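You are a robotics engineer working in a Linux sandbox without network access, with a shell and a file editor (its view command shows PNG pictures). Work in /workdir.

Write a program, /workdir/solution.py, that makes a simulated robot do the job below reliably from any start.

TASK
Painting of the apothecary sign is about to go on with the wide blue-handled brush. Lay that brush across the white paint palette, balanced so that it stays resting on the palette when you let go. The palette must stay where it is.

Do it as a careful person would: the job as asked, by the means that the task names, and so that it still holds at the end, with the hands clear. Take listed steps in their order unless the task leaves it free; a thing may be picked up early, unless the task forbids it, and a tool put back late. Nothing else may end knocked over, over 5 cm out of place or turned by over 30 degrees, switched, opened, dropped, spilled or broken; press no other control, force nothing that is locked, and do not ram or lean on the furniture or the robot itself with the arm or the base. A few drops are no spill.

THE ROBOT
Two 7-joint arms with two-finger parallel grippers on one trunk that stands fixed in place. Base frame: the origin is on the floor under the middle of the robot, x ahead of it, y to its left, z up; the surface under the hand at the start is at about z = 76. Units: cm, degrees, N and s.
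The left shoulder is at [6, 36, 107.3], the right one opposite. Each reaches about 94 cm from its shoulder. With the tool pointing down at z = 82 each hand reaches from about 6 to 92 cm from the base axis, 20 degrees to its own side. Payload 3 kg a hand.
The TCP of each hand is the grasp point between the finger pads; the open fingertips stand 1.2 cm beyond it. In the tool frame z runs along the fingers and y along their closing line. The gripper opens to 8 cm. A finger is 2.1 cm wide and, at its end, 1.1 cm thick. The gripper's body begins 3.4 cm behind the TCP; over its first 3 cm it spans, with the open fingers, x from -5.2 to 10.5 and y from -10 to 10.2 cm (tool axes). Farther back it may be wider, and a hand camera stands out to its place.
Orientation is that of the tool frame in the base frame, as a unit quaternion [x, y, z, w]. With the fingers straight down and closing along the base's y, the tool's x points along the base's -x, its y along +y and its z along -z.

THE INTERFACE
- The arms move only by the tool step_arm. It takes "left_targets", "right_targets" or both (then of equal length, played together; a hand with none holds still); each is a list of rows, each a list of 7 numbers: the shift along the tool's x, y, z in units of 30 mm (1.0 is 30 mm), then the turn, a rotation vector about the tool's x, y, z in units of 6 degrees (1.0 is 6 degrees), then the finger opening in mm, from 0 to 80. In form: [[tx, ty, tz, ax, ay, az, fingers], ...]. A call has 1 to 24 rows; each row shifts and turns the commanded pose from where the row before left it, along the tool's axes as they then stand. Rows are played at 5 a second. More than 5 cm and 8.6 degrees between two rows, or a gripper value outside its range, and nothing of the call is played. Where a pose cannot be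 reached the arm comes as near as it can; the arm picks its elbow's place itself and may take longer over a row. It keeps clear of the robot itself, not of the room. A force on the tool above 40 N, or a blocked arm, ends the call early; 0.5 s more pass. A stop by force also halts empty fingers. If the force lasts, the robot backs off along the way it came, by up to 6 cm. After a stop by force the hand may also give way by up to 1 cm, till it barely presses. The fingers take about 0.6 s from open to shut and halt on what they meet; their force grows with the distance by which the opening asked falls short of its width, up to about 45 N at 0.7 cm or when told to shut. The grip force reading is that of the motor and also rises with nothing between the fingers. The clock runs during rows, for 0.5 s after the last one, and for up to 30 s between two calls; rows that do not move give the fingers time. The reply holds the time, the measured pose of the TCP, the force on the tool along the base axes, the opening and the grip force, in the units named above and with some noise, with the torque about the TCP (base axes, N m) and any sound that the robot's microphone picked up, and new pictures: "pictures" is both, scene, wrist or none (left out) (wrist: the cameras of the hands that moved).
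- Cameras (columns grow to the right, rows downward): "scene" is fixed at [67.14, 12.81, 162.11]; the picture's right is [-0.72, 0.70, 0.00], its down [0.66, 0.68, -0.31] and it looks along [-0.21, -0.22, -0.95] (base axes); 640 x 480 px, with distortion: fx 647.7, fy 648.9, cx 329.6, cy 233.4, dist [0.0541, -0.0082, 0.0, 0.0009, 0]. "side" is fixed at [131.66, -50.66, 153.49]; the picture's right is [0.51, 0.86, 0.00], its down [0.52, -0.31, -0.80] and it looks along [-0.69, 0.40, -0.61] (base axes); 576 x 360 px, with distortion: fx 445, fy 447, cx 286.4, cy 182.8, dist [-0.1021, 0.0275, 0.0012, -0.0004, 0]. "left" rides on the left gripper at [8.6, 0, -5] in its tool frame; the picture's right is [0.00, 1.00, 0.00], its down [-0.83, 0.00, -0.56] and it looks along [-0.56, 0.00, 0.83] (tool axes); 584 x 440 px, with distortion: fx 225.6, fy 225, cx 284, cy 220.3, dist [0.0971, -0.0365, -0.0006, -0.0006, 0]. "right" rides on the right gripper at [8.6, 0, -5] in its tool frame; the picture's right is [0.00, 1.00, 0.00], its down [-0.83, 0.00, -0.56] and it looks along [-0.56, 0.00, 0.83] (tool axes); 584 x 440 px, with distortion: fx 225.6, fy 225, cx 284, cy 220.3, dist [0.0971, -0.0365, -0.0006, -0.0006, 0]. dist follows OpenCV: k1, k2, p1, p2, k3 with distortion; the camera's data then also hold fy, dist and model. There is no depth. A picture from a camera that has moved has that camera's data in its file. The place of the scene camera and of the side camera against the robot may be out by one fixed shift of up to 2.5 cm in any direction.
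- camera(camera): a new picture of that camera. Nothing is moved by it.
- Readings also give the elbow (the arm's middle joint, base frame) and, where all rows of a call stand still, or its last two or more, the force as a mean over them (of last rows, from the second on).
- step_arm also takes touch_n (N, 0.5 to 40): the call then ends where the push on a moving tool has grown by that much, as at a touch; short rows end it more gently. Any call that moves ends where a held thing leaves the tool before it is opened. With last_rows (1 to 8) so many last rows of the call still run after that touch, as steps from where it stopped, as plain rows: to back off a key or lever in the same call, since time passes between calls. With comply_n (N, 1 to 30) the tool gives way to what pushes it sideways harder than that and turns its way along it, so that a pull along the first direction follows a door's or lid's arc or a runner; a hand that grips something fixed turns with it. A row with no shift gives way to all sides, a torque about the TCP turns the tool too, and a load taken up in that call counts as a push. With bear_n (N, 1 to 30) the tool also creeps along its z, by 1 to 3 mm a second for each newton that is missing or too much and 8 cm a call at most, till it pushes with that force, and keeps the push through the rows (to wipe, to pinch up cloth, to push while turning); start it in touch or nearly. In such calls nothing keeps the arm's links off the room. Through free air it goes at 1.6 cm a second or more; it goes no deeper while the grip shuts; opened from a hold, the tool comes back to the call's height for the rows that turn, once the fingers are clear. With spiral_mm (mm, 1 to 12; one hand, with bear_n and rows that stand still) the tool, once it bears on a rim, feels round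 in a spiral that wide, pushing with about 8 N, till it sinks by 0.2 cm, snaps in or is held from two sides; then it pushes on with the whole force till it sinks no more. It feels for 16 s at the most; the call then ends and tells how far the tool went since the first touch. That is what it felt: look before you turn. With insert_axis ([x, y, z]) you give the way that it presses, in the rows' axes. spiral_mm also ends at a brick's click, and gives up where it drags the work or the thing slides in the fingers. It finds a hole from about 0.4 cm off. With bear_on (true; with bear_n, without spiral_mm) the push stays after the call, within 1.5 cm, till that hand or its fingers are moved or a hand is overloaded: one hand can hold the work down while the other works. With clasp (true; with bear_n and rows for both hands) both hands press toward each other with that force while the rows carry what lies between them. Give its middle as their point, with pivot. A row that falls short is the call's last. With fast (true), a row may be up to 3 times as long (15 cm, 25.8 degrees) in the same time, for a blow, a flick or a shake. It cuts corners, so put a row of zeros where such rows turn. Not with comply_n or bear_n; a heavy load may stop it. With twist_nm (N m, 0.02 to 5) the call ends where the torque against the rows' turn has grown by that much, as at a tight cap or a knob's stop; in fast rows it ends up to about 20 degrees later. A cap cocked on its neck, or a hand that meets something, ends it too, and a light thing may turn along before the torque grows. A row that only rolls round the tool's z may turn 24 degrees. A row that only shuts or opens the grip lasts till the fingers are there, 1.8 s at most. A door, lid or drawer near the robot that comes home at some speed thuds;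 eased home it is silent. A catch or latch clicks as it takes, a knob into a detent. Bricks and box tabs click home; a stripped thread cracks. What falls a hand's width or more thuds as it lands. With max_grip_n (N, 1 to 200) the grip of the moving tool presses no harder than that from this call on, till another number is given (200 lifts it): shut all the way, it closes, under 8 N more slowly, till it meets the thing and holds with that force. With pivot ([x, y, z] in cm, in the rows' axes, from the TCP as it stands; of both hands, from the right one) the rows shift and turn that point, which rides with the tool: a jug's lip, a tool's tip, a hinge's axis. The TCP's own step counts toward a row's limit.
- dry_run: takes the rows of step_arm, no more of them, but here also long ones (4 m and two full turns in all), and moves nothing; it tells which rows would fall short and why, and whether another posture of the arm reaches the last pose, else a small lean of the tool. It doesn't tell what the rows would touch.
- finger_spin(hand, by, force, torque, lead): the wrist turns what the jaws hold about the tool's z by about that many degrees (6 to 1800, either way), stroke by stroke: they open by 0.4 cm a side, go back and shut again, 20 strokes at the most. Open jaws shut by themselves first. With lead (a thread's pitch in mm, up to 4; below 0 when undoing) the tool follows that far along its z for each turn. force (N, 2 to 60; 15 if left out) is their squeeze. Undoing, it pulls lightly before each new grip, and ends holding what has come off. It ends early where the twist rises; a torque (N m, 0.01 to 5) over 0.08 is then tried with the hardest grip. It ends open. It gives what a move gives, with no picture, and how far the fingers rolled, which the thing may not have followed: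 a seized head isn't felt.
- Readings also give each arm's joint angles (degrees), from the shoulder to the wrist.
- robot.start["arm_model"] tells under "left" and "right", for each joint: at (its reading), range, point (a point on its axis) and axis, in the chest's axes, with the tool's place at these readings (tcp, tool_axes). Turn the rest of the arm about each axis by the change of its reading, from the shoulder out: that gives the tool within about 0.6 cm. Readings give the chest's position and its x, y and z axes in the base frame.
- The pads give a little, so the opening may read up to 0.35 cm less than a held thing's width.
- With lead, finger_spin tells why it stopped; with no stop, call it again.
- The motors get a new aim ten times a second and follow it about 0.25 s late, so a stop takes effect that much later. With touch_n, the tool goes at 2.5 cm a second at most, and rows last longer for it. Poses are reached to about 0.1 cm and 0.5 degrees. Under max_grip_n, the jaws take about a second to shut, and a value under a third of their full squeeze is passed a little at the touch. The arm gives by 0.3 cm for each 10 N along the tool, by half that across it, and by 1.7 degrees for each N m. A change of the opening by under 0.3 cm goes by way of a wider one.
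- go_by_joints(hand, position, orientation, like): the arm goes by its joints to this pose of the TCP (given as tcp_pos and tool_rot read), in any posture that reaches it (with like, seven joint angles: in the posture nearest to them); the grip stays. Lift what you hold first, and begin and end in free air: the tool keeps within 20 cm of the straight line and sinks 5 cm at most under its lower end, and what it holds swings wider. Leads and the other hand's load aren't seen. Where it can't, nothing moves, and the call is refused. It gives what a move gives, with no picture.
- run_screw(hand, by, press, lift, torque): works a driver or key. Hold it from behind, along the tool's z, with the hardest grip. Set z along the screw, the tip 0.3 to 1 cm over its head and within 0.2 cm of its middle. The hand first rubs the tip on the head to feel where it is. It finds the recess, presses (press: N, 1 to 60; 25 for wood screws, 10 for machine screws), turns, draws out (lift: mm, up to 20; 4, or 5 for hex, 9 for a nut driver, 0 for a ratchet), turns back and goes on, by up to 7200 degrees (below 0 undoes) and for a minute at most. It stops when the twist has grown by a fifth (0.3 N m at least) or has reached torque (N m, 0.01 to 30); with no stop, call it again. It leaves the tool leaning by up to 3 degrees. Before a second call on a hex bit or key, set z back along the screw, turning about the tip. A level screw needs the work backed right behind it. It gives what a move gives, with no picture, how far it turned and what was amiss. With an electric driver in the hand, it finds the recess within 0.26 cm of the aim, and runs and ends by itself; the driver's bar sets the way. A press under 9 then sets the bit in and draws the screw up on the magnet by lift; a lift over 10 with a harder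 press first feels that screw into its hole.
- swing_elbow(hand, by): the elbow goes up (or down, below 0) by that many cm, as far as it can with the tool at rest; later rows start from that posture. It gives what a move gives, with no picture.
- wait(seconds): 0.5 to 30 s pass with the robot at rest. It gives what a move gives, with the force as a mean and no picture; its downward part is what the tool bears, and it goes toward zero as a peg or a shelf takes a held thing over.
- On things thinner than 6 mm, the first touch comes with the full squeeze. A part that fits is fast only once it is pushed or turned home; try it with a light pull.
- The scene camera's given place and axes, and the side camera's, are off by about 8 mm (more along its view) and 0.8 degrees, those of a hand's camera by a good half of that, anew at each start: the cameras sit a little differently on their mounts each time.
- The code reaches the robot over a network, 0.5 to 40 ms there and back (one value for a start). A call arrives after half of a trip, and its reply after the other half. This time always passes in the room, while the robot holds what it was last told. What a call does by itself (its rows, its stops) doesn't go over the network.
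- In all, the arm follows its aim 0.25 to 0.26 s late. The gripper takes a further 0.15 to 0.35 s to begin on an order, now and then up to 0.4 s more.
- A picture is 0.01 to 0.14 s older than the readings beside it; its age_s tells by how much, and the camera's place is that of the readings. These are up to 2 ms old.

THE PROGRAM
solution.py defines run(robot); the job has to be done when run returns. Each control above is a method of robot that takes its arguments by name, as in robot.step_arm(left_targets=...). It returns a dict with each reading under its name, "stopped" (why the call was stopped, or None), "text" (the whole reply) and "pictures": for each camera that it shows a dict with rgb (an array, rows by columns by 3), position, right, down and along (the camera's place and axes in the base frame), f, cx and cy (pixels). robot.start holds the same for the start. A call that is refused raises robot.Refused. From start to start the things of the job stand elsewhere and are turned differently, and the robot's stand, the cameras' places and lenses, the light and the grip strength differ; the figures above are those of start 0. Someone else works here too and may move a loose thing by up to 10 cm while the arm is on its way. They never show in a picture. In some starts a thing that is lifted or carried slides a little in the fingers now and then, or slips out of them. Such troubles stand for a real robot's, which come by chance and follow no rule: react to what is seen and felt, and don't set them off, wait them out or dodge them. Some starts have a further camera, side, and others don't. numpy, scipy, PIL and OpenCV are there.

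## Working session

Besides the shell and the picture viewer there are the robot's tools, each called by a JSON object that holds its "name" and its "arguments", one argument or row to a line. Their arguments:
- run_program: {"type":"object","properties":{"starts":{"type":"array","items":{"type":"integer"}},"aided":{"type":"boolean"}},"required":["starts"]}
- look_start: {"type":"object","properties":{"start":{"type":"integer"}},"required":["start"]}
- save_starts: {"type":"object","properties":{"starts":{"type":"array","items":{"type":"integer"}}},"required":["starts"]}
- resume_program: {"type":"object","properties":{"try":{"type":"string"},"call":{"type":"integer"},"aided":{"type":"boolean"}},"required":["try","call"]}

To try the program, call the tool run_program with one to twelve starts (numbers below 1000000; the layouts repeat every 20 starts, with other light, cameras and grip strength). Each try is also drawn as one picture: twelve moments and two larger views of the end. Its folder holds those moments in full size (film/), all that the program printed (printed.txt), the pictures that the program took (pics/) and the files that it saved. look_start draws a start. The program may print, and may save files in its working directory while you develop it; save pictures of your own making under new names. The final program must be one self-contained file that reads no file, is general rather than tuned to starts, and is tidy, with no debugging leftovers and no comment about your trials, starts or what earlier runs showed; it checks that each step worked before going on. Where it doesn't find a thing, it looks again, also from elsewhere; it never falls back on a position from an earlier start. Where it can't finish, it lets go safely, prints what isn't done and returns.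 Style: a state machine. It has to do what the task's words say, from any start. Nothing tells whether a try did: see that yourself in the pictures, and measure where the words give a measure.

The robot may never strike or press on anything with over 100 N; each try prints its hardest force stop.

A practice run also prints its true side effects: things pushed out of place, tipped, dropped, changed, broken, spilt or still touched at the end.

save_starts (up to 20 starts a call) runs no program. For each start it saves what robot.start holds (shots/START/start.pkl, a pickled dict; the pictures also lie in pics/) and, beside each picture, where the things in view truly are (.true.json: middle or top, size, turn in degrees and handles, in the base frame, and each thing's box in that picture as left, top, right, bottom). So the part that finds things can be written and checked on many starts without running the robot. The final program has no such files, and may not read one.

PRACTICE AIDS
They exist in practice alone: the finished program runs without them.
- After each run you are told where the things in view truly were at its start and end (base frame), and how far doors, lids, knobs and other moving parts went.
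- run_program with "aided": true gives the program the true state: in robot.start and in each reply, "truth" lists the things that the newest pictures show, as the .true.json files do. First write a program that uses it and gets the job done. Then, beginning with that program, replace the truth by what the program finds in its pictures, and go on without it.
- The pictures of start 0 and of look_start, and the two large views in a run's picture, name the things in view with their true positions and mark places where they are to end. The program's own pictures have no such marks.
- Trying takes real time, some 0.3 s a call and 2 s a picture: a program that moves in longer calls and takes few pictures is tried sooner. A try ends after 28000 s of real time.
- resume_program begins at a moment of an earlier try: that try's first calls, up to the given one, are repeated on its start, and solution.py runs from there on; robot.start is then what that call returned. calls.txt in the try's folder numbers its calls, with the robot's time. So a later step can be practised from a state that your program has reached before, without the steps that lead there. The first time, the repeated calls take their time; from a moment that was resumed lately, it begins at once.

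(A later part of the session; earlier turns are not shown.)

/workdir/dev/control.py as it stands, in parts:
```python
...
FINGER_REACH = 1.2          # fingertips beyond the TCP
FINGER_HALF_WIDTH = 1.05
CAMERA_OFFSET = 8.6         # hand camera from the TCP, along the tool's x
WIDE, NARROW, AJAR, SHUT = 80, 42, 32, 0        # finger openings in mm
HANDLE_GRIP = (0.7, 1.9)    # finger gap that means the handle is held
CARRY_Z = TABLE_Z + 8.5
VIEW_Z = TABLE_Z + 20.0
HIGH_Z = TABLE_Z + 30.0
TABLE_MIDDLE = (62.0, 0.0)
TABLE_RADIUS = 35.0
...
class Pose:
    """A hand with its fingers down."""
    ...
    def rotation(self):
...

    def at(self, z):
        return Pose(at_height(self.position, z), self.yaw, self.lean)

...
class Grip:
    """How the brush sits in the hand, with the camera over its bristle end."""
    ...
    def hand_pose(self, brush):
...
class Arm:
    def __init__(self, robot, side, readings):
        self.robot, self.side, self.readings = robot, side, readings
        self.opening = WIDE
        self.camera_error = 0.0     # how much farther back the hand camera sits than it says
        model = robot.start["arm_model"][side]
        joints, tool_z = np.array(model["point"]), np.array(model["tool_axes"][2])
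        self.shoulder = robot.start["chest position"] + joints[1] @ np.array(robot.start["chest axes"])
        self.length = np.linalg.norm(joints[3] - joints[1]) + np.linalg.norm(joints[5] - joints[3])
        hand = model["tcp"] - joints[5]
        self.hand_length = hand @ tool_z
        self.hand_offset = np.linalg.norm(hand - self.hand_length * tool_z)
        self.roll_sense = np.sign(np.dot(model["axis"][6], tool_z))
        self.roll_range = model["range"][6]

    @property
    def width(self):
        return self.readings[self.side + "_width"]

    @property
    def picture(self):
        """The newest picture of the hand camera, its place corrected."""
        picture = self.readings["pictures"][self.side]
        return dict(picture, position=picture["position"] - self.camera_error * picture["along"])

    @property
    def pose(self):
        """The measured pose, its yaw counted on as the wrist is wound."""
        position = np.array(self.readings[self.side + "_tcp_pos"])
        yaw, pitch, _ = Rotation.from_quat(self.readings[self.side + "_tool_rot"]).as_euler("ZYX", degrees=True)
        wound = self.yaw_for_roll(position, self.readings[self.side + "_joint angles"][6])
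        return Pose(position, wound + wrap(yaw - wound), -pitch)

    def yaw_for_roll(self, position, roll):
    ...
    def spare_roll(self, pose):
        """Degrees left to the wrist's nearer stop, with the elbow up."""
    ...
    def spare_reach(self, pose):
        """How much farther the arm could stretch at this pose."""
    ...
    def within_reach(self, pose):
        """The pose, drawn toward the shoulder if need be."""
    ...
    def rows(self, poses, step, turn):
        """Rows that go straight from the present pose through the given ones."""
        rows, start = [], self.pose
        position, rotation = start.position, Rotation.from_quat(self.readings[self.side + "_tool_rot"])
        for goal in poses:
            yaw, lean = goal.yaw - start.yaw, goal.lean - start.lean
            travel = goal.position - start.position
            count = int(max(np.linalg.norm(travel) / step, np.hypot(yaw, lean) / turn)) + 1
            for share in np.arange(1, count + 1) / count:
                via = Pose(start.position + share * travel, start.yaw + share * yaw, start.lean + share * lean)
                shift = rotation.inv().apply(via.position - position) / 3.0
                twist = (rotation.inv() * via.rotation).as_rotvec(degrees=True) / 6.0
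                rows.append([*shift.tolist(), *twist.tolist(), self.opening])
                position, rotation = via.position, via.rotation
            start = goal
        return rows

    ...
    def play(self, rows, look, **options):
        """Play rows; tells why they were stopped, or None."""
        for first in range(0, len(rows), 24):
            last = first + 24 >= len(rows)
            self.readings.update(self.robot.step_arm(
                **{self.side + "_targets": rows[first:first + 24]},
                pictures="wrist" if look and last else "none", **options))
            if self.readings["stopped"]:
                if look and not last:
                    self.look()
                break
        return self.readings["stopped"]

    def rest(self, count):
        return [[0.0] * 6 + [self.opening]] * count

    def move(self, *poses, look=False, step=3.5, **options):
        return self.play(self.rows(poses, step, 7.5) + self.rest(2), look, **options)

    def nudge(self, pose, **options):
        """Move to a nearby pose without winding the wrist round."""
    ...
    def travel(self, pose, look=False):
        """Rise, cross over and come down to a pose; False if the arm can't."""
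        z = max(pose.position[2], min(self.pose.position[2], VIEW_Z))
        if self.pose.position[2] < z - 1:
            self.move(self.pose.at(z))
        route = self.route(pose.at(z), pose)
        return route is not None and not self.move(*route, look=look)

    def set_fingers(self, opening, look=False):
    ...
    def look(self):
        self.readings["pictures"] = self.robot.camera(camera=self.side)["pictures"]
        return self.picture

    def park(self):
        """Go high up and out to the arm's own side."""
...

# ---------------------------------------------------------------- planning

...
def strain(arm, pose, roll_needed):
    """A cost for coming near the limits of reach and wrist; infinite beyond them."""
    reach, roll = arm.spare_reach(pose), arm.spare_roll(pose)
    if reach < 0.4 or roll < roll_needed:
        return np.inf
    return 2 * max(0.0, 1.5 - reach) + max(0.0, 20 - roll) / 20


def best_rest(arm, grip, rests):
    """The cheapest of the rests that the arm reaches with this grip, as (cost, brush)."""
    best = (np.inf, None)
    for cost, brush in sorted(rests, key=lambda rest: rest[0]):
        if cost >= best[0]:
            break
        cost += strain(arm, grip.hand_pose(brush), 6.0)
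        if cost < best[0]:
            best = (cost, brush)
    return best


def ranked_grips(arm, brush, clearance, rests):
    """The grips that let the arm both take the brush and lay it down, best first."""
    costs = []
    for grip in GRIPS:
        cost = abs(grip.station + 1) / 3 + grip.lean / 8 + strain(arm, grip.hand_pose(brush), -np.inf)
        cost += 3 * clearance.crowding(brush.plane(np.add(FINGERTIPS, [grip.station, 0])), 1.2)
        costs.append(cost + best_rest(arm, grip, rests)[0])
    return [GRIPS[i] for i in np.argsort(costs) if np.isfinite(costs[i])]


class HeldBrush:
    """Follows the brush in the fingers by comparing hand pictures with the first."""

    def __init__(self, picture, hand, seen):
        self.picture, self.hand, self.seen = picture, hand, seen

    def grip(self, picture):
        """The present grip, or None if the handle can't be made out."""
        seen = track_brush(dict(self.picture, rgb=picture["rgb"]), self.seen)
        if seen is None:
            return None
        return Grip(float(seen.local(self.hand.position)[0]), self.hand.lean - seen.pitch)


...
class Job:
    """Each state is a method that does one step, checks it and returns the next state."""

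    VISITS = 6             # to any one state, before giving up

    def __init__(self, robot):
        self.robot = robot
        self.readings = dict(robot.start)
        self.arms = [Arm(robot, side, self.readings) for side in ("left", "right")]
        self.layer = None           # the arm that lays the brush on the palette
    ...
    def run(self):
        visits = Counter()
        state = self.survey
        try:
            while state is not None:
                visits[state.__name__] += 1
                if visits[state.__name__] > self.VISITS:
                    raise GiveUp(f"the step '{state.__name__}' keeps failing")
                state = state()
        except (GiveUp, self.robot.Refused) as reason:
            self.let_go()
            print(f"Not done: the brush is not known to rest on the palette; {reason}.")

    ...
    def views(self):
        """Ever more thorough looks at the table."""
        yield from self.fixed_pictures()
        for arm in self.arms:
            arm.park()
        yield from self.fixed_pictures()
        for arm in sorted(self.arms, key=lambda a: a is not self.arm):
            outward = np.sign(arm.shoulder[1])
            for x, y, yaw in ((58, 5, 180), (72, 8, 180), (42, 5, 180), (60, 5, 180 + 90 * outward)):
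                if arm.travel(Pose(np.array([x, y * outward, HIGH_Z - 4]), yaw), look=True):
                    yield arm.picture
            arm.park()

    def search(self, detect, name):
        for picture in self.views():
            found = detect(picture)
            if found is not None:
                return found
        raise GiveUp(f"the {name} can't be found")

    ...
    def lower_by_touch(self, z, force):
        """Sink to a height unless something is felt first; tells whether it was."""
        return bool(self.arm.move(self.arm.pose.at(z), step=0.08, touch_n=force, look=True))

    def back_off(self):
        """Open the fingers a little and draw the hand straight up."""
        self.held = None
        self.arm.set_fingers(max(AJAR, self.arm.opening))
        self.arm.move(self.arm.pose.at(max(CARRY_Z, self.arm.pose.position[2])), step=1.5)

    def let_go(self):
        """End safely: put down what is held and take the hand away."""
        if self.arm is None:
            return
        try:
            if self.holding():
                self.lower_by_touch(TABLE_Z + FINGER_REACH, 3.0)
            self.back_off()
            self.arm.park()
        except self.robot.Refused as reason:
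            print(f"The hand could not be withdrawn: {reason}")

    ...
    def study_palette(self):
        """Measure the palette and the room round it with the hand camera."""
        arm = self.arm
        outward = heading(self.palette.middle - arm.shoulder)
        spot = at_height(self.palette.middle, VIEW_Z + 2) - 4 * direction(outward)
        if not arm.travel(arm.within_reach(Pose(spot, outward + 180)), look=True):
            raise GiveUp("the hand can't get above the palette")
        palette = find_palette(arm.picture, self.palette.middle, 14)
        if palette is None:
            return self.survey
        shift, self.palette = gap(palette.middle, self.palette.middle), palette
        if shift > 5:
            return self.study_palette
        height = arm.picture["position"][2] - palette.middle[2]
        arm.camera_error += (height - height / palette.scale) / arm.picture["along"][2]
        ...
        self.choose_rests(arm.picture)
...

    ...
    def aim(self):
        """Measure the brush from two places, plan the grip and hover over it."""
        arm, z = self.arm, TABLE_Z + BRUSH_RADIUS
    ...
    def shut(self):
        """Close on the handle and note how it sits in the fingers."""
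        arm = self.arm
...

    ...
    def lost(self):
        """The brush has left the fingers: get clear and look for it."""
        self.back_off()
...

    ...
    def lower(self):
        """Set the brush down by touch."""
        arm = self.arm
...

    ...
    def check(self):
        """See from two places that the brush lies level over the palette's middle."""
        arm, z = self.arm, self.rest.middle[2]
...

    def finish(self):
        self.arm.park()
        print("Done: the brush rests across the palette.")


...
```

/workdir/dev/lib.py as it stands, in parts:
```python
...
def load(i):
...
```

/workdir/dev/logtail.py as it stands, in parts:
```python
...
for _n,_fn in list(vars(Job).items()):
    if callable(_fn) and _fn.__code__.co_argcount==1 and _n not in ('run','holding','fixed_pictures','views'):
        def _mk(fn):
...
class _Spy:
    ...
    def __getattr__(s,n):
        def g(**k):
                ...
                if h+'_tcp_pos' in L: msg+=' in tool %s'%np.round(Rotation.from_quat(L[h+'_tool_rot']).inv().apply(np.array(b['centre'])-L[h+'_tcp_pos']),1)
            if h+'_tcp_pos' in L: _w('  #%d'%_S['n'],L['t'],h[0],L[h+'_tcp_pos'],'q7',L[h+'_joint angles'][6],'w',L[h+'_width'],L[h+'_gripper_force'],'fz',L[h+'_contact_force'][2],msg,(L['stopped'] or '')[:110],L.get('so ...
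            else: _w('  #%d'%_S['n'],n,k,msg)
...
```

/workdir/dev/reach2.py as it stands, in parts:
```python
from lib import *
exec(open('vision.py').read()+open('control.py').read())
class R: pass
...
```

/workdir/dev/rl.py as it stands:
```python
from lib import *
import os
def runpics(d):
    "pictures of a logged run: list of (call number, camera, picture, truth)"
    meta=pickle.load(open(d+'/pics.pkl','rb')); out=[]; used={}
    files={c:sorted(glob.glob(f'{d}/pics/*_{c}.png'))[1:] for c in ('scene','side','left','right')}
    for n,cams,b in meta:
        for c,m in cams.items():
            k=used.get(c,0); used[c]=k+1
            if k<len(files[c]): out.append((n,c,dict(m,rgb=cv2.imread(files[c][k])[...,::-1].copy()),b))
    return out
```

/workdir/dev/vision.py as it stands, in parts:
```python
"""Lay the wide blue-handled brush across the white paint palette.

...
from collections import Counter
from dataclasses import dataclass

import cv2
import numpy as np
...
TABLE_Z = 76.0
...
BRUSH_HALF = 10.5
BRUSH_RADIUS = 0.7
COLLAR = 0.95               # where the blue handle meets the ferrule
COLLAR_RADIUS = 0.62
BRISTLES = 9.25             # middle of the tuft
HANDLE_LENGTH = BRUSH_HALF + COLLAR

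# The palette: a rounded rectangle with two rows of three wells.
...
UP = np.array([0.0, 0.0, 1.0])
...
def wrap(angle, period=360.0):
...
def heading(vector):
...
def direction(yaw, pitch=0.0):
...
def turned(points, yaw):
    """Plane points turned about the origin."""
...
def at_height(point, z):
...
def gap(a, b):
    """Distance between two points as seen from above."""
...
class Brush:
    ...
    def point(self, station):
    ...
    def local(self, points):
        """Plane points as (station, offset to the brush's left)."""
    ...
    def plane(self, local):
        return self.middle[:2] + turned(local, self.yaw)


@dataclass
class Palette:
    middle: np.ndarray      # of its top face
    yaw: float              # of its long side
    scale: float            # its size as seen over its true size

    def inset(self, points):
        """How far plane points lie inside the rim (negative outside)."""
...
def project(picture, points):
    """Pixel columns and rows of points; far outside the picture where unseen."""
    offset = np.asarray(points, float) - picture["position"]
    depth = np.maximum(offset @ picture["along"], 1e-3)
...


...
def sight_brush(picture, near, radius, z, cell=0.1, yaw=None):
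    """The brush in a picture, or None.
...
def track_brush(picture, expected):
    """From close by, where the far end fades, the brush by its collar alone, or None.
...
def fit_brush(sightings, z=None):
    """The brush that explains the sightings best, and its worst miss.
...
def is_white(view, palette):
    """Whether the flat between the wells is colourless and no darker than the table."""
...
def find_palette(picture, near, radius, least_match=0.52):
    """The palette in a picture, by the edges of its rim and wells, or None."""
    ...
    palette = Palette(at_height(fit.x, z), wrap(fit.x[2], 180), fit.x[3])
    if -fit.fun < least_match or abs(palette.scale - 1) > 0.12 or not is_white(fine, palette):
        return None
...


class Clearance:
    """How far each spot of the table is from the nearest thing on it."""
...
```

```bash
cd /workdir/dev; cat > m4.py <<'E'
from rl import *
import re
src=open('vision.py').read().replace("    if -fit.fun < least_match","    global DBG; DBG=(round(-fit.fun,2),is_white(fine,palette),palette)\n    if -fit.fun < least_match")
exec(src)
for d in sorted(glob.glob('../runs/00[5-7]*')):
    if not os.path.exists(d+'/pics.pkl'): continue
    s=int(d.split('start')[1]); T=load(s)[1]; c=np.array(T['paint palette']['centre'])
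    for n,cam,p,b in runpics(d):
        if cam=='right' and b and gap(b['centre'],c)<3:
            find_palette(p,c,4,0.4)
            print(d[8:],n,'camz %.1f bz %.1f'%(p['position'][2],b['centre'][2]),DBG[:2],np.round(DBG[2].middle[:2]-c[:2],1),'%.0f %.3f'%(DBG[2].yaw,DBG[2].scale))
E
python3 m4.py
```

```text
005_start1 32 camz 91.5 bz 83.6 (np.float64(0.48), np.True_) [-0.6  0. ] -35 0.987
005_start1 33 camz 87.9 bz 80.0 (np.float64(0.42), np.True_) [-0.4  0.1] -36 0.967
005_start1 34 camz 85.9 bz 77.9 (np.float64(0.39), np.True_) [-0.7  0. ] -36 0.986
005_start1 37 camz 91.6 bz 77.9 (np.float64(0.55), np.True_) [-0.6  0.1] -36 0.987
005_start1 38 camz 100.7 bz 77.9 (np.float64(0.58), np.True_) [-0.9 -0. ] -36 0.996
006_start22 33 camz 89.6 bz 84.0 (np.float64(0.42), np.True_) [ 0.3 -0.2] -36 1.021
006_start22 34 camz 85.4 bz 79.9 (np.float64(0.37), np.True_) [ 0.5 -0.3] -34 0.998
006_start22 35 camz 83.5 bz 77.9 (np.float64(0.34), np.True_) [ 0.3 -0.4] -36 1.024
006_start22 38 camz 89.5 bz 77.9 (np.float64(0.54), np.True_) [ 0.3 -0.2] -35 1.018
006_start22 39 camz 98.4 bz 77.9 (np.float64(0.58), np.True_) [ 0.2 -0.2] -37 1.018
006_start23 19 camz 88.9 bz 82.9 (np.float64(0.53), np.True_) [ 0.6 -0.5] -35 0.952
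006_start23 20 camz 86.7 bz 79.6 (np.float64(0.4), np.True_) [ 0.4 -0.3] -37 0.963
006_start23 21 camz 85.0 bz 78.1 (np.float64(0.39), np.True_) [ 0.6 -0.4] -34 0.922
006_start23 24 camz 90.3 bz 77.9 (np.float64(0.52), np.True_) [ 0.5 -0.2] -35 0.962
006_start23 25 camz 99.2 bz 77.9 (np.float64(0.54), np.True_) [ 0.2 -0.3] -35 0.986
006_start25 133 camz 89.6 bz 83.9 (np.float64(0.31), np.True_) [-3.3  1.2] -85 0.958
006_start25 134 camz 84.9 bz 79.9 (np.float64(0.31), np.True_) [ 3.6 -2.2] -35 1.013
006_start25 135 camz 83.1 bz 78.1 (np.float64(0.28), np.True_) [ 4.7 -0.5] 86 0.971
006_start25 138 camz 88.9 bz 77.9 (np.float64(0.57), np.True_) [0.6 0.2] -36 1.074
006_start25 139 camz 97.9 bz 77.9 (np.float64(0.56), np.True_) [0.8 0.2] -36 1.054
007_start22 20 camz 89.6 bz 84.0 (np.float64(0.4), np.True_) [ 0.3 -0.2] -35 1.014
007_start22 24 camz 83.5 bz 77.9 (np.float64(0.33), np.True_) [ 0.4 -0.3] -35 0.995
007_start26 20 camz 89.7 bz 84.0 (np.float64(0.39), np.True_) [0.  0.3] -35 1.035
007_start26 24 camz 83.6 bz 77.9 (np.float64(0.27), np.True_) [ 3.7 -0.5] 89 0.983
007_start27 21 camz 89.6 bz 84.0 (np.float64(0.42), np.True_) [ 0.  -0.2] -35 0.970
007_start27 22 camz 84.9 bz 79.3 (np.float64(0.35), np.True_) [ 0.2 -0.2] -36 0.939
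007_start27 24 camz 83.4 bz 77.9 (np.float64(0.33), np.True_) [ 0.  -0.4] -37 0.950
007_start27 27 camz 89.3 bz 77.9 (np.float64(0.52), np.True_) [ 0.  -0.1] -35 0.972
007_start27 28 camz 98.4 bz 77.9 (np.float64(0.54), np.True_) [-0.3 -0.2] -37 0.996
007_start28 21 camz 89.3 bz 83.7 (np.float64(0.46), np.True_) [0.3 0.2] -40 0.964
007_start28 22 camz 84.8 bz 79.1 (np.float64(0.39), np.True_) [0.2 0.1] -44 0.949
007_start28 24 camz 83.7 bz 77.9 (np.float64(0.3), np.True_) [3.3 4. ] 4 0.946
007_start28 27 camz 89.5 bz 77.9 (np.float64(0.59), np.True_) [0.4 0.2] -40 0.966
007_start28 28 camz 98.4 bz 77.9 (np.float64(0.6), np.True_) [ 0.4 -0.1] -40 0.979
007_start29 19 camz 91.6 bz 83.5 (np.float64(0.32), np.True_) [-4.7 -4.3] 77 0.981
007_start29 20 camz 87.2 bz 79.1 (np.float64(0.28), np.True_) [-2.7 -3.2] -38 1.069
007_start29 22 camz 86.1 bz 78.0 (np.float64(0.22), np.True_) [-2.9  0.6] 13 1.012
007_start29 25 camz 91.7 bz 77.9 (np.float64(0.3), np.True_) [-4.2 -3.8] 80 1.075
007_start29 26 camz 100.6 bz 77.9 (np.float64(0.56), np.True_) [0.3 0.8] -36 1.065
007_start4 19 camz 89.5 bz 83.8 (np.float64(0.25), np.True_) [-3.8  1.2] -89 0.978
007_start4 23 camz 83.6 bz 77.9 (np.float64(0.22), np.True_) [ 3.2 -0.6] -81 1.049
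```

```bash
cd /workdir; python3 -c "
from PIL import Image
fs=['runs/007_start4/pics/018_right.png','runs/007_start26/pics/021_right.png','runs/007_start22/pics/020_right.png','runs/007_start29/pics/019_right.png']
W=Image.new('RGB',(584*2,880))
for i,f in enumerate(fs): W.paste(Image.open(f),((i%2)*584,(i//2)*440))
W.save('dev/v.png')
"
```

```text
(no output)
```

View /workdir/dev/v.png

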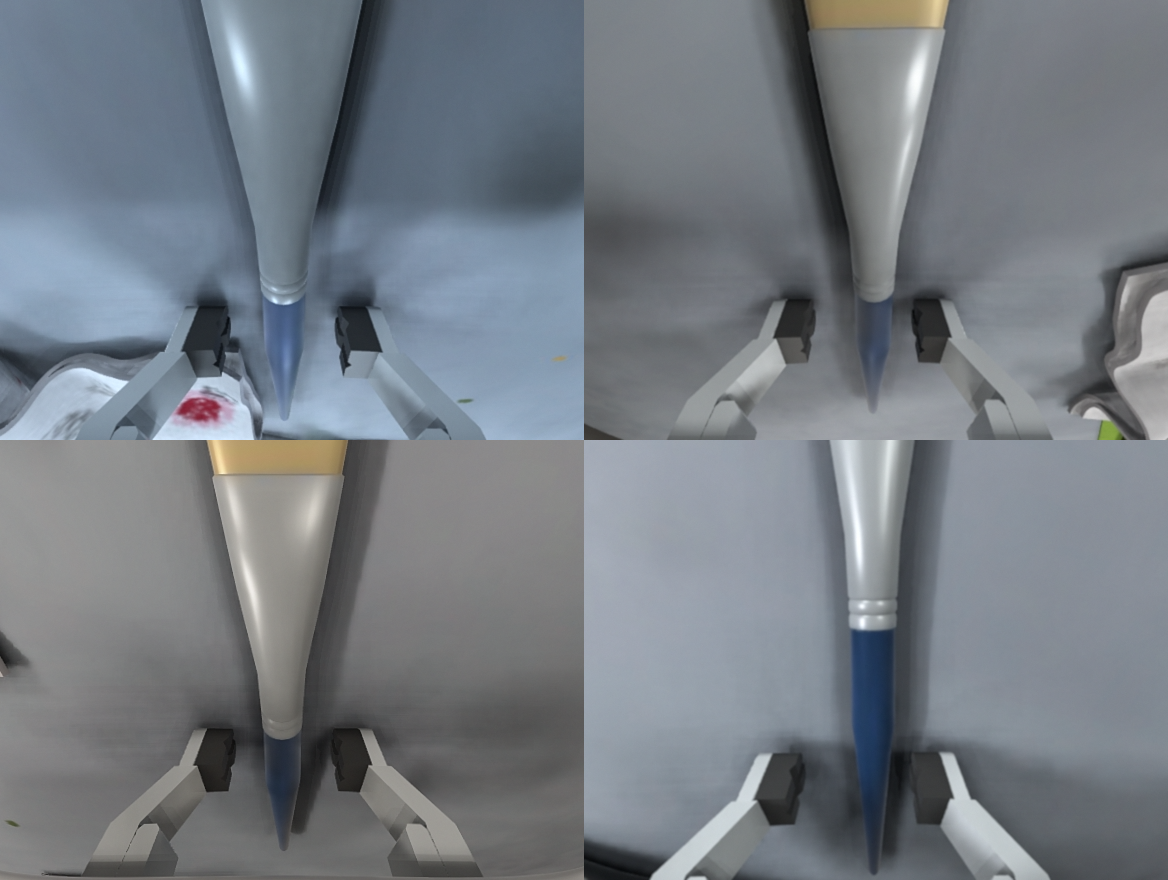

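```bash
cd /workdir/dev; cat > m5.py <<'E'
from rl import *
import re
exec(open('vision.py').read())
def seams(picture, tcp, rotation, width):
    grey = picture["rgb"].astype(np.float32).mean(2)
    outward, deep = np.meshgrid(width/2+0.75+np.arange(-1.2, 1.2, 0.04), np.linspace(-0.2, 0.6, 9))
    out=[]
    for side in (-1, 1):
        points = np.stack([np.full_like(deep, 1.05), side*outward, deep], -1)
        u, v = project(picture, tcp + points @ rotation.T)
        profile = np.log(cv2.remap(grey, u.astype('f4'), v.astype('f4'), cv2.INTER_LINEAR)+10).mean(0)
        step = profile[4:]-profile[:-4]
        out.append((side*outward[0,2+np.argmax(step)], step.max()))
    return out
for d in sorted(glob.glob('../runs/00[5-7]*')):
    if not os.path.exists(d+'/pics.pkl'): continue
    W={int(m[1]):float(m[2]) for m in re.finditer(r'#(\d+) \S+ r .*? w (\S+)',open(d+'/log.txt').read())}
    row=[]
    for n,cam,p,b in runpics(d)[:14]:
        if cam!='right': continue
        w=W[max(k for k in W if k<=n)]
        y=p['right']; s,c=0.5592,0.8290
        z=-s*p['down']+c*p['along']; x=np.cross(y,z)
        Rm=np.c_[x,y,z]; tcp=p['position']-Rm@[8.6,0,-5]
        (a,sa),(bb,sb)=seams(p,tcp,Rm,w)
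        row.append('w%.0f:%.2f(%.2f)'%(w,(a+bb)/2,(bb-a-w)/2))
    print(d[8:],' '.join(row))
E
python3 m5.py
```

```text
005_start1 w8:0.18(0.45) w4:0.20(0.63) w4:0.20(0.63) w4:0.20(0.63) w4:0.20(0.63) w4:0.20(0.63) w4:0.20(0.63) w4:0.20(0.63) w4:0.20(0.63) w4:0.20(0.63) w1:0.18(0.77) w1:0.18(0.77)
005_start4 w8:-0.08(1.15) w4:-0.08(1.07) w4:-0.08(1.07) w4:-0.08(1.07) w4:-0.08(1.07) w4:-0.08(1.07) w4:-0.08(1.07) w4:-0.08(1.07) w4:-0.08(1.07) w4:-0.08(1.07)
006_start22 w8:-0.04(1.07) w8:-0.04(1.07) w8:-0.04(1.07) w4:-0.04(1.03) w4:-0.04(1.03) w8:-0.04(1.07) w8:-0.04(1.07) w8:-0.04(1.07) w4:-0.04(1.03) w4:-0.04(1.03) w1:-0.06(1.01) w1:-0.06(1.01)
006_start23 w8:-0.02(0.93) w8:-0.02(0.93) w8:-0.02(0.93) w4:0.54(0.41) w4:0.54(0.41) w1:-0.02(0.93) w1:0.44(0.47) w1:0.00(-0.05) w1:0.50(0.45) w1:0.00(0.95) w8:-0.02(0.97) w8:-0.02(0.97)
006_start25 w8:-0.52(1.31) w8:-0.52(1.31) w8:-0.52(1.31) w4:-0.58(1.17) w4:-0.58(1.17) w1:-0.56(1.07) w8:-0.52(1.31) w8:-0.52(1.31) w4:-0.56(1.19) w4:-0.56(1.19) w1:-0.58(1.05) w8:-0.52(1.31)
006_start26 w8:-0.20(0.83) w8:-0.18(0.81) w8:-0.20(0.83) w4:-0.20(0.87) w4:-0.20(0.87) w8:-0.20(0.83) w8:-0.20(0.83) w4:-0.20(0.87) w4:-0.20(0.87) w8:-0.18(0.81) w8:-0.18(0.81) w4:-0.20(0.87)
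006_start27 w8:0.12(0.79) w8:0.12(0.79) w8:0.12(0.79) w4:0.12(0.83) w4:0.12(0.83) w8:0.14(0.77) w8:0.12(0.79) w4:0.12(0.83) w4:0.12(0.83) w8:0.12(0.79) w8:0.14(0.81) w4:0.12(0.83)
006_start28 w8:0.42(0.57) w8:0.42(0.57) w8:0.42(0.57) w4:0.42(0.73) w4:0.42(0.73) w8:0.42(0.57) w8:0.42(0.57) w4:0.42(0.69) w4:0.42(0.69) w8:0.42(0.57) w8:0.42(0.57) w4:0.42(0.69)
006_start29 w8:-0.44(0.95) w8:-0.30(0.81) w8:-0.44(0.95) w4:-0.44(0.95) w4:-0.44(0.95) w8:-0.46(0.97) w8:-0.46(0.97) w4:-0.44(0.95) w4:-0.44(0.95) w8:-0.46(0.97) w8:-0.46(0.97) w4:-0.44(0.95)
006_start4 w8:-0.08(1.15) w8:-0.06(1.13) w8:-0.08(1.15) w4:-0.08(1.07) w4:-0.08(1.07) w8:-0.06(1.13) w8:-0.08(1.15) w4:-0.08(1.07) w4:-0.08(1.07) w8:-0.06(1.13) w8:-0.08(1.15) w4:-0.08(1.07)
007_start22 w8:-0.04(1.07) w8:-0.04(1.07) w8:-0.04(1.07) w4:-0.04(1.03) w4:-0.04(1.03) w1:-0.04(0.99) w1:-0.04(0.99) w1:-0.04(0.99) w1:-0.04(0.99)
007_start26 w8:-0.20(0.83) w8:-0.20(0.83) w8:-0.20(0.83) w4:-0.20(0.87) w4:-0.20(0.87) w1:-0.20(0.91) w1:-0.20(0.91) w1:-0.20(0.91) w1:-0.20(0.91)
007_start27 w8:0.12(0.79) w8:0.12(0.79) w8:0.12(0.79) w4:0.12(0.83) w4:0.12(0.83) w1:0.14(0.89) w1:0.14(0.89) w1:0.12(0.91) w1:0.12(0.91) w1:0.12(0.91) w8:0.12(0.79) w8:0.12(0.79)
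007_start28 w8:0.42(0.57) w8:0.42(0.57) w8:0.42(0.57) w4:0.42(0.69) w4:0.42(0.69) w1:0.42(0.81) w1:0.42(0.81) w1:0.42(0.81) w1:0.42(0.81) w1:0.42(0.81) w8:0.42(0.57) w8:0.42(0.57)
007_start29 w8:-0.44(0.95) w8:-0.32(0.83) w8:-0.44(0.95) w4:-0.44(0.95) w4:-0.44(0.95) w1:-0.46(0.93) w1:-0.42(0.09) w1:-0.86(0.53) w1:-0.02(0.53) w1:-0.02(0.49) w8:-0.46(0.97) w8:-0.44(0.95)
007_start4 w8:-0.08(1.15) w8:-0.08(1.15) w8:-0.08(1.15) w4:-0.08(1.07) w4:-0.08(1.07) w1:-0.08(0.99) w1:-0.08(0.99) w1:-0.08(0.99) w1:-0.08(0.99)
```

```bash
cd /workdir/dev; cp control.py control_v1.py; cp vision.py vision_v1.py
python3 - <<'E'
s=open('control.py').read()
head=s[:s.index('# ---------------------------------------------------------------- planning')]
def rep(a,b):
    global head
    assert head.count(a)==1,a
    head=head.replace(a,b)
rep('''FINGER_HALF_WIDTH = 1.05
''','''FINGER_HALF_WIDTH = 1.05
PAD_THICKNESS = 0.85
''')
rep('''        self.camera_error = 0.0     # how much farther back the hand camera sits than it says
''','''        self.camera_setback = 0.0   # how much farther back the hand camera sits than it says
        self.camera_drifts = []     # measures of how much farther to its left
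''')
rep('''        self.roll_range = model["range"][6]

''','''        self.roll_range = model["range"][6]
        self.note(robot.start)

    @property
    def position(self):
        return np.array(self.readings[self.side + "_tcp_pos"])

    @property
    def rotation(self):
        return Rotation.from_quat(self.readings[self.side + "_tool_rot"])

''')
rep('''        return dict(picture, position=picture["position"] - self.camera_error * picture["along"])
''','''        error = self.camera_setback * picture["along"] + np.median(self.camera_drifts or [0.0]) * picture["right"]
        return dict(picture, position=picture["position"] - error)
''')
rep('''        position = np.array(self.readings[self.side + "_tcp_pos"])
        yaw, pitch, _ = Rotation.from_quat(self.readings[self.side + "_tool_rot"]).as_euler("ZYX", degrees=True)
        wound = self.yaw_for_roll(position, self.readings[self.side + "_joint angles"][6])
        return Pose(position, wound + wrap(yaw - wound), -pitch)
''','''        yaw, pitch, _ = self.rotation.as_euler("ZYX", degrees=True)
        wound = self.yaw_for_roll(self.position, self.readings[self.side + "_joint angles"][6])
        return Pose(self.position, wound + wrap(yaw - wound), -pitch)

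    def note(self, reply):
        """Take in a reply; a picture of the open fingers also helps to calibrate the camera."""
        self.readings.update(reply)
        if self.side in reply["pictures"] and self.width > 0.095 * WIDE:
            self.camera_drifts.append(self.fingers_off_centre(reply["pictures"][self.side]))

    def fingers_off_centre(self, picture):
        """Where the fingers' middle appears along the tool's y, by the seams of their dark pads."""
        grey = picture["rgb"].astype(np.float32).mean(2)
        outward = self.width / 2 + PAD_THICKNESS + np.arange(-1.2, 1.2, 0.04)
        y, z = np.meshgrid(outward, np.linspace(-0.2, 0.6, 9))
        seams = []
        for side in (-1, 1):
            face = np.dstack([np.full_like(y, FINGER_HALF_WIDTH), side * y, z])
            u, v = project(picture, self.position + face @ self.rotation.as_matrix().T)
            profile = np.log(cv2.remap(grey, u.astype(np.float32), v.astype(np.float32), cv2.INTER_LINEAR) + 10).mean(0)
            seams.append(side * outward[2 + np.argmax(profile[4:] - profile[:-4])])
        return np.mean(seams)
''')
rep('''        position, rotation = start.position, Rotation.from_quat(self.readings[self.side + "_tool_rot"])
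''','''        position, rotation = self.position, self.rotation
''')
rep('''            self.readings.update(self.robot.step_arm(
                **{self.side + "_targets": rows[first:first + 24]},
                pictures="wrist" if look and last else "none", **options))
            if self.readings["stopped"]:
                if look and not last:
                    self.look()
                break
        return self.readings["stopped"]
''','''            reply = self.robot.step_arm(**{self.side + "_targets": rows[first:first + 24]},
                                        pictures="wrist" if look and last else "none", **options)
            self.note(reply)
            if reply["stopped"]:
                if look and not last:
                    self.look()
                return reply["stopped"]
        return None
''')
rep('''    def rest(self, count):''','''    def pause(self, count):''')
head=head.replace('self.rest(','self.pause(')
rep('''        self.readings["pictures"] = self.robot.camera(camera=self.side)["pictures"]
''','''        self.note(self.robot.camera(camera=self.side))
''')
head=head.replace('self.pose.position','self.position')
open('arms.py','w').write(head)
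E
cat > job.py <<'E'
# ---------------------------------------------------------------- planning

GRIPS = [Grip(station, 0.0) for station in (-1.0, -2.0, -3.0, -4.0)] + [
    Grip(-3.0, lean) for lean in (3.0, 6.0, 9.0, 12.0, 15.0)]
BRUSH_ENDS = [(-10.5, 0.0), (-9.5, 0.0), (-8.5, 0.0), (-7.5, 0.0)] + [
    (station, side) for station in (7.5, 9.0, 10.5) for side in (-1.25, 0.0, 1.25)]
BRUSH_WHOLE = BRUSH_ENDS + [(station, side) for station in (-6, -3, 0, 3, 6) for side in (-3.0, 0.0, 3.0)]
FINGERTIPS = [(station, side) for station in (-1.0, 0.0, 1.0) for side in (-3.2, -2.2, 2.2, 3.2)]


def rests_on_palette(palette, clearance):
    """Ways to lay the brush over the palette's middle with its ends free, as (cost, brush)."""
    middle = palette.middle + BRUSH_RADIUS * UP
    rests = []
    for yaw in palette.yaw + np.arange(0, 360, 4):
        skew = abs(wrap(yaw - palette.yaw, 180)) / 90
        for along, aside in product((-1.0, -0.5, 0.0, 0.5), (-0.6, 0.0, 0.6)):
            brush = Brush(middle + along * direction(yaw) + aside * direction(yaw + 90), yaw)
            crowding = clearance.crowding(brush.plane(BRUSH_ENDS), 1.8)
            rests.append((8 * crowding + 2 * skew + 0.6 * abs(along) + abs(aside), brush))
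    return rests


def rests_on_table(near, clearance, arm):
    """Ways to put the brush on bare table, well within an arm's reach, as (cost, brush)."""
    rests = []
    for x, y, yaw in product(range(-18, 19, 3), range(-18, 19, 3), range(0, 360, 30)):
        brush = Brush(at_height(near[:2] + [x, y], TABLE_Z + BRUSH_RADIUS), yaw)
        if arm.spare_reach(Pose(brush.middle, yaw)) > 8:
            rests.append((20 * clearance.crowding(brush.plane(BRUSH_WHOLE), 4.0) + np.hypot(x, y) / 10, brush))
    return rests


def strain(arm, pose, roll_needed):
    """A cost for coming near the limits of reach and wrist; infinite beyond them."""
    reach, roll = arm.spare_reach(pose), arm.spare_roll(pose)
    if reach < 0.4 or roll < roll_needed:
        return np.inf
    return 2 * max(0.0, 1.3 - reach) + max(0.0, 20 - roll) / 20


def best_rest(arm, grip, rests):
    """The cheapest of the rests that the arm reaches with this grip, as (cost, brush)."""
    best, yaw = (np.inf, None), arm.pose.yaw
    for cost, brush in sorted(rests, key=lambda rest: rest[0]):
        if cost >= best[0]:
            break
        cost += strain(arm, grip.hand_pose(brush), 6.0) + abs(wrap(brush.yaw - yaw)) / 360
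        if cost < best[0]:
            best = (cost, brush)
    return best


def ranked_grips(arm, brush, clearance, rests):
    """The grips that let the arm both take the brush and lay it down, best first."""
    costs = []
    for grip in GRIPS:
        cost = (grip.station + 2) ** 2 / 4 + grip.lean / 8 + strain(arm, grip.hand_pose(brush), -np.inf)
        cost += 3 * clearance.crowding(brush.plane(np.add(FINGERTIPS, [grip.station, 0])), 1.2)
        costs.append(cost + best_rest(arm, grip, rests)[0])
    return [GRIPS[i] for i in np.argsort(costs) if np.isfinite(costs[i])]


class HeldBrush:
    """Follows the brush in the fingers by comparing hand pictures with the first."""

    def __init__(self, picture, hand, seen):
        self.picture, self.hand, self.seen = picture, hand, seen

    def grip(self, picture):
        """The present grip, or None if the handle can't be made out."""
        seen = track_brush(dict(self.picture, rgb=picture["rgb"]), self.seen)
        if seen is None:
            return None
        return Grip(float(seen.local(self.hand.position)[0]), self.hand.lean - seen.pitch)


# ----------------------------------------------------------- state machine

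class GiveUp(Exception):
    pass


class Job:
    """Each state is a method that does one step, checks it and returns the next state."""

    VISITS = 14             # to any one state, before giving up

    def __init__(self, robot):
        self.robot = robot
        readings = {}
        self.arms = [Arm(robot, side, readings) for side in ("left", "right")]
        self.layer = None           # the arm that lays the brush on the palette
        self.arm = None             # the arm at work
        self.palette = None
        self.round_palette = None   # the room round the palette
        self.brush = None           # as it was last seen lying
        self.round_brush = None     # the room round that place
        self.grip = None
        self.held = None
        self.rest = None            # where the brush is to be set down
        self.shunned = []           # yaws of rests that didn't work
        self.misses = 0             # grasps in a row that failed

    def run(self):
        visits = Counter()
        state = self.survey
        try:
            while state is not None:
                visits[state.__name__] += 1
                if visits[state.__name__] > self.VISITS:
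                    raise GiveUp(f"the step '{state.__name__}' keeps failing")
                state = state()
        except (GiveUp, self.robot.Refused) as reason:
            self.let_go()
            print(f"Not done: the brush is not known to rest on the palette; {reason}.")

    # Helpers

    def other(self, arm):
        return self.arms[1 - self.arms.index(arm)]

    def holding(self):
        return self.arm.opening == SHUT and HANDLE_GRIP[0] < self.arm.width < HANDLE_GRIP[1]

    def fixed_pictures(self):
        for name in ("scene", "side"):
            if name in self.robot.start["pictures"]:
                yield self.robot.camera(camera=name)["pictures"][name]

    def views(self):
        """Ever more thorough looks at the table."""
        yield from self.fixed_pictures()
        for arm in self.arms:
            arm.park()
        yield from self.fixed_pictures()
        for arm in sorted(self.arms, key=lambda a: a is not self.arm):
            outward = np.sign(arm.shoulder[1])
            for x, y, yaw in ((58, 5, 180), (72, 8, 180), (42, 5, 180), (60, 5, 180 + 90 * outward)):
                if arm.travel(Pose(np.array([x, y * outward, HIGH_Z - 4]), yaw), look=True):
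                    yield arm.picture
            arm.park()

    def search(self, detect, name):
        for picture in self.views():
            found = detect(picture)
            if found is not None:
                return found
        raise GiveUp(f"the {name} can't be found")

    def locate_palette(self):
        self.palette = self.search(lambda p: find_palette(p, TABLE_MIDDLE, TABLE_RADIUS), "palette")

    def locate_brush(self):
        z = TABLE_Z + BRUSH_RADIUS
        sighting = self.search(lambda p: sight_brush(p, TABLE_MIDDLE, TABLE_RADIUS, z, 0.15), "brush")
        self.brush = fit_brush([sighting], z)[0]

    def palette_rests(self):
        return [(cost, brush) for cost, brush in rests_on_palette(self.palette, self.round_palette)
                if all(abs(wrap(brush.yaw - yaw)) > 6 for yaw in self.shunned)]

    def table_rests(self):
        return rests_on_table(self.brush.middle, self.round_brush, self.layer)

    def plan_rest(self, rests):
        """Choose where to set the held brush down; gives the hand's pose there, or None."""
        self.grip = self.held.grip(self.arm.picture) or self.grip
        self.rest = best_rest(self.arm, self.grip, rests)[1]
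        return None if self.rest is None else self.grip.hand_pose(self.rest)

    def lower_by_touch(self, z, force=2.5):
        """Sink to a height unless something is felt first; tells whether it was."""
        return bool(self.arm.move(self.arm.pose.at(z), step=0.08, touch_n=force))

    def back_off(self):
        """Open the fingers a little and draw the hand straight up."""
        self.arm.set_fingers(max(AJAR, self.arm.opening))
        self.arm.move(self.arm.pose.at(max(CARRY_Z, self.arm.position[2])), step=1.5)

    def put_on_table(self):
        """Set the held brush down on bare table, or failing that where it is, and let go."""
        arm = self.arm
        arm.move(arm.pose.at(max(CARRY_Z, arm.position[2])), look=True)
        pose = self.plan_rest(self.table_rests())
        if pose is not None:
            arm.travel(pose.at(CARRY_Z))
        if self.holding():
            if not arm.move(arm.pose.at(TABLE_Z + 5.0), step=0.3, touch_n=3.0):
                self.lower_by_touch(TABLE_Z + FINGER_REACH)
        self.back_off()

    def let_go(self):
        """End safely: put down what is held and take the hand away."""
        if self.arm is None:
            return
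        try:
            if self.holding():
                self.put_on_table()
            else:
                self.back_off()
            self.arm.park()
        except self.robot.Refused as reason:
            print(f"The hand could not be withdrawn: {reason}")

    # States

    def survey(self):
        """Find palette and brush roughly and pick the arm that is nearer to the palette."""
        self.locate_palette()
        self.layer = self.arm = min(self.arms, key=lambda arm: gap(arm.shoulder, self.palette.middle))
        self.other(self.arm).park()
        self.locate_brush()
        return self.study_palette

    def study_palette(self):
        """Measure the palette and the room round it with the hand camera."""
        arm = self.arm
        outward = heading(self.palette.middle - arm.shoulder)
        spot = at_height(self.palette.middle, VIEW_Z + 2) - 4 * direction(outward)
        if not arm.travel(arm.within_reach(Pose(spot, outward + 180)), look=True):
            raise GiveUp("the hand can't get above the palette")
        palette = find_palette(arm.picture, self.palette.middle, 14)
        if palette is None:
            return self.survey
        shift, self.palette = gap(palette.middle, self.palette.middle), palette
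        if shift > 5:
            return self.study_palette
        height = arm.picture["position"][2] - palette.middle[2]
        arm.camera_setback += (height - height / palette.scale) / arm.picture["along"][2]
        self.palette = find_palette(arm.picture, palette.middle, 3) or palette
        self.round_palette = Clearance(arm.picture, palette.middle, 24, lambda xy: self.palette.inset(xy) > -1.6)
        return self.aim

    def find_brush(self):
        self.locate_brush()
        return self.aim

    def aim(self):
        """Measure the brush from two places, plan the grip and hover over it."""
        arm, z = self.arm, TABLE_Z + BRUSH_RADIUS
        arm.opening = WIDE
        aside = np.copysign(9.0, self.brush.local(arm.shoulder)[1])
        spot = at_height(self.brush.plane([12 - CAMERA_OFFSET, aside]), VIEW_Z)
        if not arm.travel(arm.within_reach(Pose(spot, self.brush.yaw)), look=True):
            return self.change_hands
        high = arm.picture
        first = (sight_brush(high, self.brush.middle, 14, z)
                 or sight_brush(high, self.brush.middle, 14, z, yaw=self.brush.yaw))
        if first is None:
            return self.find_brush
        expected, brush = self.brush, fit_brush([first], z)[0]
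        self.brush = brush
        if gap(brush.middle, expected.middle) > 4.5 or first.bristles is None:
            return self.aim

        arm.nudge(arm.within_reach(Pose(at_height(brush.point(2.0), CARRY_Z + 1), brush.yaw)), look=True)
        second = sight_brush(arm.picture, brush.middle, 12, z, yaw=brush.yaw)
        if second is None:
            return self.aim
        in_space, miss = fit_brush([first, second])
        self.brush = fit_brush([second], z)[0]
        if miss > 0.5:
            return self.aim
        if max(in_space.point(-BRUSH_HALF)[2], in_space.point(BRUSH_HALF)[2]) > z + 1.2 or in_space.middle[2] > z + 0.6:
            self.brush = in_space

        self.round_brush = Clearance(high, brush.middle, 30, lambda xy: brush.covers(xy, 1.0))
        rests = self.palette_rests() if arm is self.layer else self.table_rests()
        grips = ranked_grips(arm, self.brush, self.round_brush, rests)
        for grip in grips[self.misses % 3:] + grips:
            pose = grip.hand_pose(self.brush)
            route = arm.route(pose.at(pose.position[2] + 4), pose)
            if route is not None and abs(route[0].yaw - arm.pose.yaw) < 90:
                self.grip, arm.opening = grip, NARROW
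                arm.move(route[0])
                return self.reach_down
        return self.change_hands

    def change_hands(self):
        """The brush is out of this arm's reach, or is due to the other: let that take over."""
        self.arm.park()
        self.arm = self.other(self.arm)
        return self.aim

    def reach_down(self):
        """Come down round the handle, see that it is still there and centre the fingers on it."""
        arm = self.arm
        z = self.grip.hand_pose(self.brush).position[2] - 0.2 * self.misses
        if arm.move(arm.pose.at(z + 0.6), step=0.3, touch_n=3.0) or self.lower_by_touch(z, 3.0):
            arm.move(arm.pose.at(arm.position[2] + 0.15))
        seen = track_brush(arm.look(), self.brush)
        if seen is not None:
            station, aside = seen.local(arm.position)
            if abs(station - self.grip.station) < 1.5 and abs(aside) < 1.3 and abs(seen.yaw - self.brush.yaw) < 12:
                if abs(aside) > 0.15:
                    pose = arm.pose
                    arm.move(Pose(pose.position - aside * direction(seen.yaw + 90), pose.yaw, pose.lean))
                return self.grasp
        self.back_off()
        return self.aim

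    def grasp(self):
        """Close on the handle and note how it sits in the fingers."""
        arm = self.arm
        arm.set_fingers(SHUT, look=True)
        seen = track_brush(arm.picture, self.brush)
        if not self.holding() or seen is None:
            self.misses += 1
            self.back_off()
            return self.aim
        self.misses = 0
        self.held = HeldBrush(arm.picture, arm.pose, seen)
        return self.lift

    def lift(self):
        arm = self.arm
        arm.move(arm.pose.at(max(CARRY_Z, arm.position[2] + 4)), step=1.2, look=True)
        if not self.holding():
            return self.recover
        return self.carry if arm is self.layer else self.set_aside

    def set_aside(self):
        """Put the brush down, for the laying arm to take it up afresh."""
        self.put_on_table()
        return self.recover

    def recover(self):
        """The brush has left the fingers: get clear and look for it."""
        arm, z = self.arm, TABLE_Z + BRUSH_RADIUS
        self.back_off()
        arm.opening = WIDE
        arm.move(arm.pose.at(max(VIEW_Z, arm.position[2])), look=True)
        sighting = sight_brush(arm.picture, arm.position, 15, z)
        if sighting is None:
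            self.locate_brush()
        else:
            self.brush = fit_brush([sighting], z)[0]
        return self.aim if arm is self.layer else self.change_hands

    def carry(self):
        """Bring the brush beside the palette, where it doesn't hide it, and measure that again."""
        arm = self.arm
        pose = self.plan_rest(self.palette_rests())
        if pose is None:
            return self.set_aside
        aside = np.copysign(6.5, self.rest.local(arm.shoulder)[1]) * direction(pose.yaw + 90)
        route = arm.route(Pose(at_height(pose.position + aside, CARRY_Z), pose.yaw, pose.lean), pose)
        if route is None:
            self.shunned.append(self.rest.yaw)
            return self.carry
        stopped = arm.move(route[0], step=2.5, look=True)
        if not self.holding():
            return self.recover
        if stopped:
            return self.lift
        planned = self.palette
        self.palette = find_palette(arm.picture, planned.middle, 4, 0.45)
        if self.palette is None:
            self.locate_palette()
            return self.lift
        moved = gap(self.palette.middle, planned.middle) > 2 or abs(wrap(self.palette.yaw - planned.yaw, 180)) > 8
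        return self.carry if moved else self.line_up

    def line_up(self):
        """Bring the brush close over its place."""
        arm = self.arm
        pose = self.plan_rest([rest for rest in self.palette_rests() if abs(wrap(rest[1].yaw - self.rest.yaw)) < 20])
        if pose is None:
            return self.carry
        arm.nudge(pose.at(max(arm.position[2], pose.position[2] + 1.2)), step=2.0)
        if self.holding():
            arm.nudge(pose.at(pose.position[2] + 1.2), step=0.5, touch_n=3.0, look=True)
        if not self.holding():
            return self.recover
        grip = self.held.grip(arm.picture) or self.grip
        return self.line_up if abs(grip.station - self.grip.station) > 0.4 else self.lower

    def lower(self):
        """Set the brush down by touch."""
        arm = self.arm
        z = self.grip.hand_pose(self.rest).position[2]
        touched = self.lower_by_touch(z - 0.8)
        if not self.holding():
            return self.recover
        if not touched:
            return self.lift
        self.back_off()
        return self.check

    def check(self):
        """See from two places that the brush lies level over the palette's middle."""
        arm, z = self.arm, self.rest.middle[2]
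        arm.set_fingers(WIDE, look=True)
        first = sight_brush(arm.picture, self.rest.middle, 8, z, yaw=self.rest.yaw)
        pose = arm.pose
        aside = np.copysign(6.0, self.rest.local(arm.shoulder)[1]) * direction(pose.yaw + 90)
        arm.move(arm.within_reach(Pose(pose.position + aside + 9 * UP, pose.yaw, pose.lean)), look=True)
        second = sight_brush(arm.picture, self.rest.middle, 8, z, yaw=self.rest.yaw)
        if first is None or second is None:
            return self.recover
        self.palette = find_palette(arm.picture, self.palette.middle, 4, 0.45) or self.palette
        self.brush = fit_brush([second], z)[0]
        if self.palette.inset(self.brush.middle) > 2.0 and abs(fit_brush([first, second])[0].pitch) < 4:
            return self.finish
        self.shunned.append(self.rest.yaw)
        return self.aim

    def finish(self):
        self.arm.park()
        print("Done: the brush rests across the palette.")


def run(robot):
    Job(robot).run()
E
python3 - <<'E'
s=open('vision.py').read()
s=s.replace("from dataclasses import dataclass\n","from dataclasses import dataclass\nfrom itertools import product\n")
s=s.replace('''        return self.middle[:2] + turned(local, self.yaw)

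''','''        return self.middle[:2] + turned(local, self.yaw)

    def covers(self, points, margin):
        """Whether plane points lie under the brush or within a margin of it."""
        station, aside = np.moveaxis(self.local(points), -1, 0)
        half_width = np.where(station > COLLAR, BRISTLES_HALF_WIDTH, BRUSH_RADIUS)
        return (np.abs(station) < BRUSH_HALF + margin) & (np.abs(aside) < half_width + margin)

''',1)
s=s.replace("BRISTLES = 9.25             # middle of the tuft\n","BRISTLES = 9.25             # middle of the tuft\nBRISTLES_HALF_WIDTH = 1.25\n")
open('vision.py','w').write(s)
s=open('logtail.py').read()
s=s.replace("('run','holding','fixed_pictures','views')","('run','holding','fixed_pictures','views','palette_rests','table_rests','back_off')")
s=s.replace("(L['stopped'] or '')[:110]","(L['stopped'] or '').replace('the force on the tool changed by as much as was asked','TOUCH').replace('stopped in ','').split('; the commanded')[0][:130]")
open('logtail.py','w').write(s)
E
cat > build.sh <<'E'
cd /workdir/dev; if [ "$1" = final ]; then cat vision.py arms.py job.py > ../solution.py; else cat vision.py arms.py job.py logtail.py $1 > ../solution.py; fi; python3 -m py_compile ../solution.py
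E
sh build.sh; python3 -m pyflakes ../solution.py 2>&1 | head; cat summ.py | head -30
```

```text
python3.13: No module named pyflakes
import pickle,json,sys,glob,numpy as np,cv2
for i in map(int,sys.argv[1:]):
    s=pickle.load(open(f'shots/{i}/start.pkl','rb'))
    T={}
    for f in glob.glob(f'shots/{i}/pics/*.true.json'):
        for t in json.load(open(f))['things']: T[t['name']]=t
    b=T.get('varnish brush');p=T.get('paint palette')
    print(i,[c for c in ('scene','side','left','right') if c in s['pictures']],s['left_tcp_pos'],s['right_tcp_pos'],'scene',s['pictures']['scene']['position'],s['pictures']['scene']['f'])
    print('    B',b and (b['centre'],b['size'],b['yaw'],b['tilt'],b['foot_top_z']),' P',p and (p['centre'],p['size'],p['yaw']))
```

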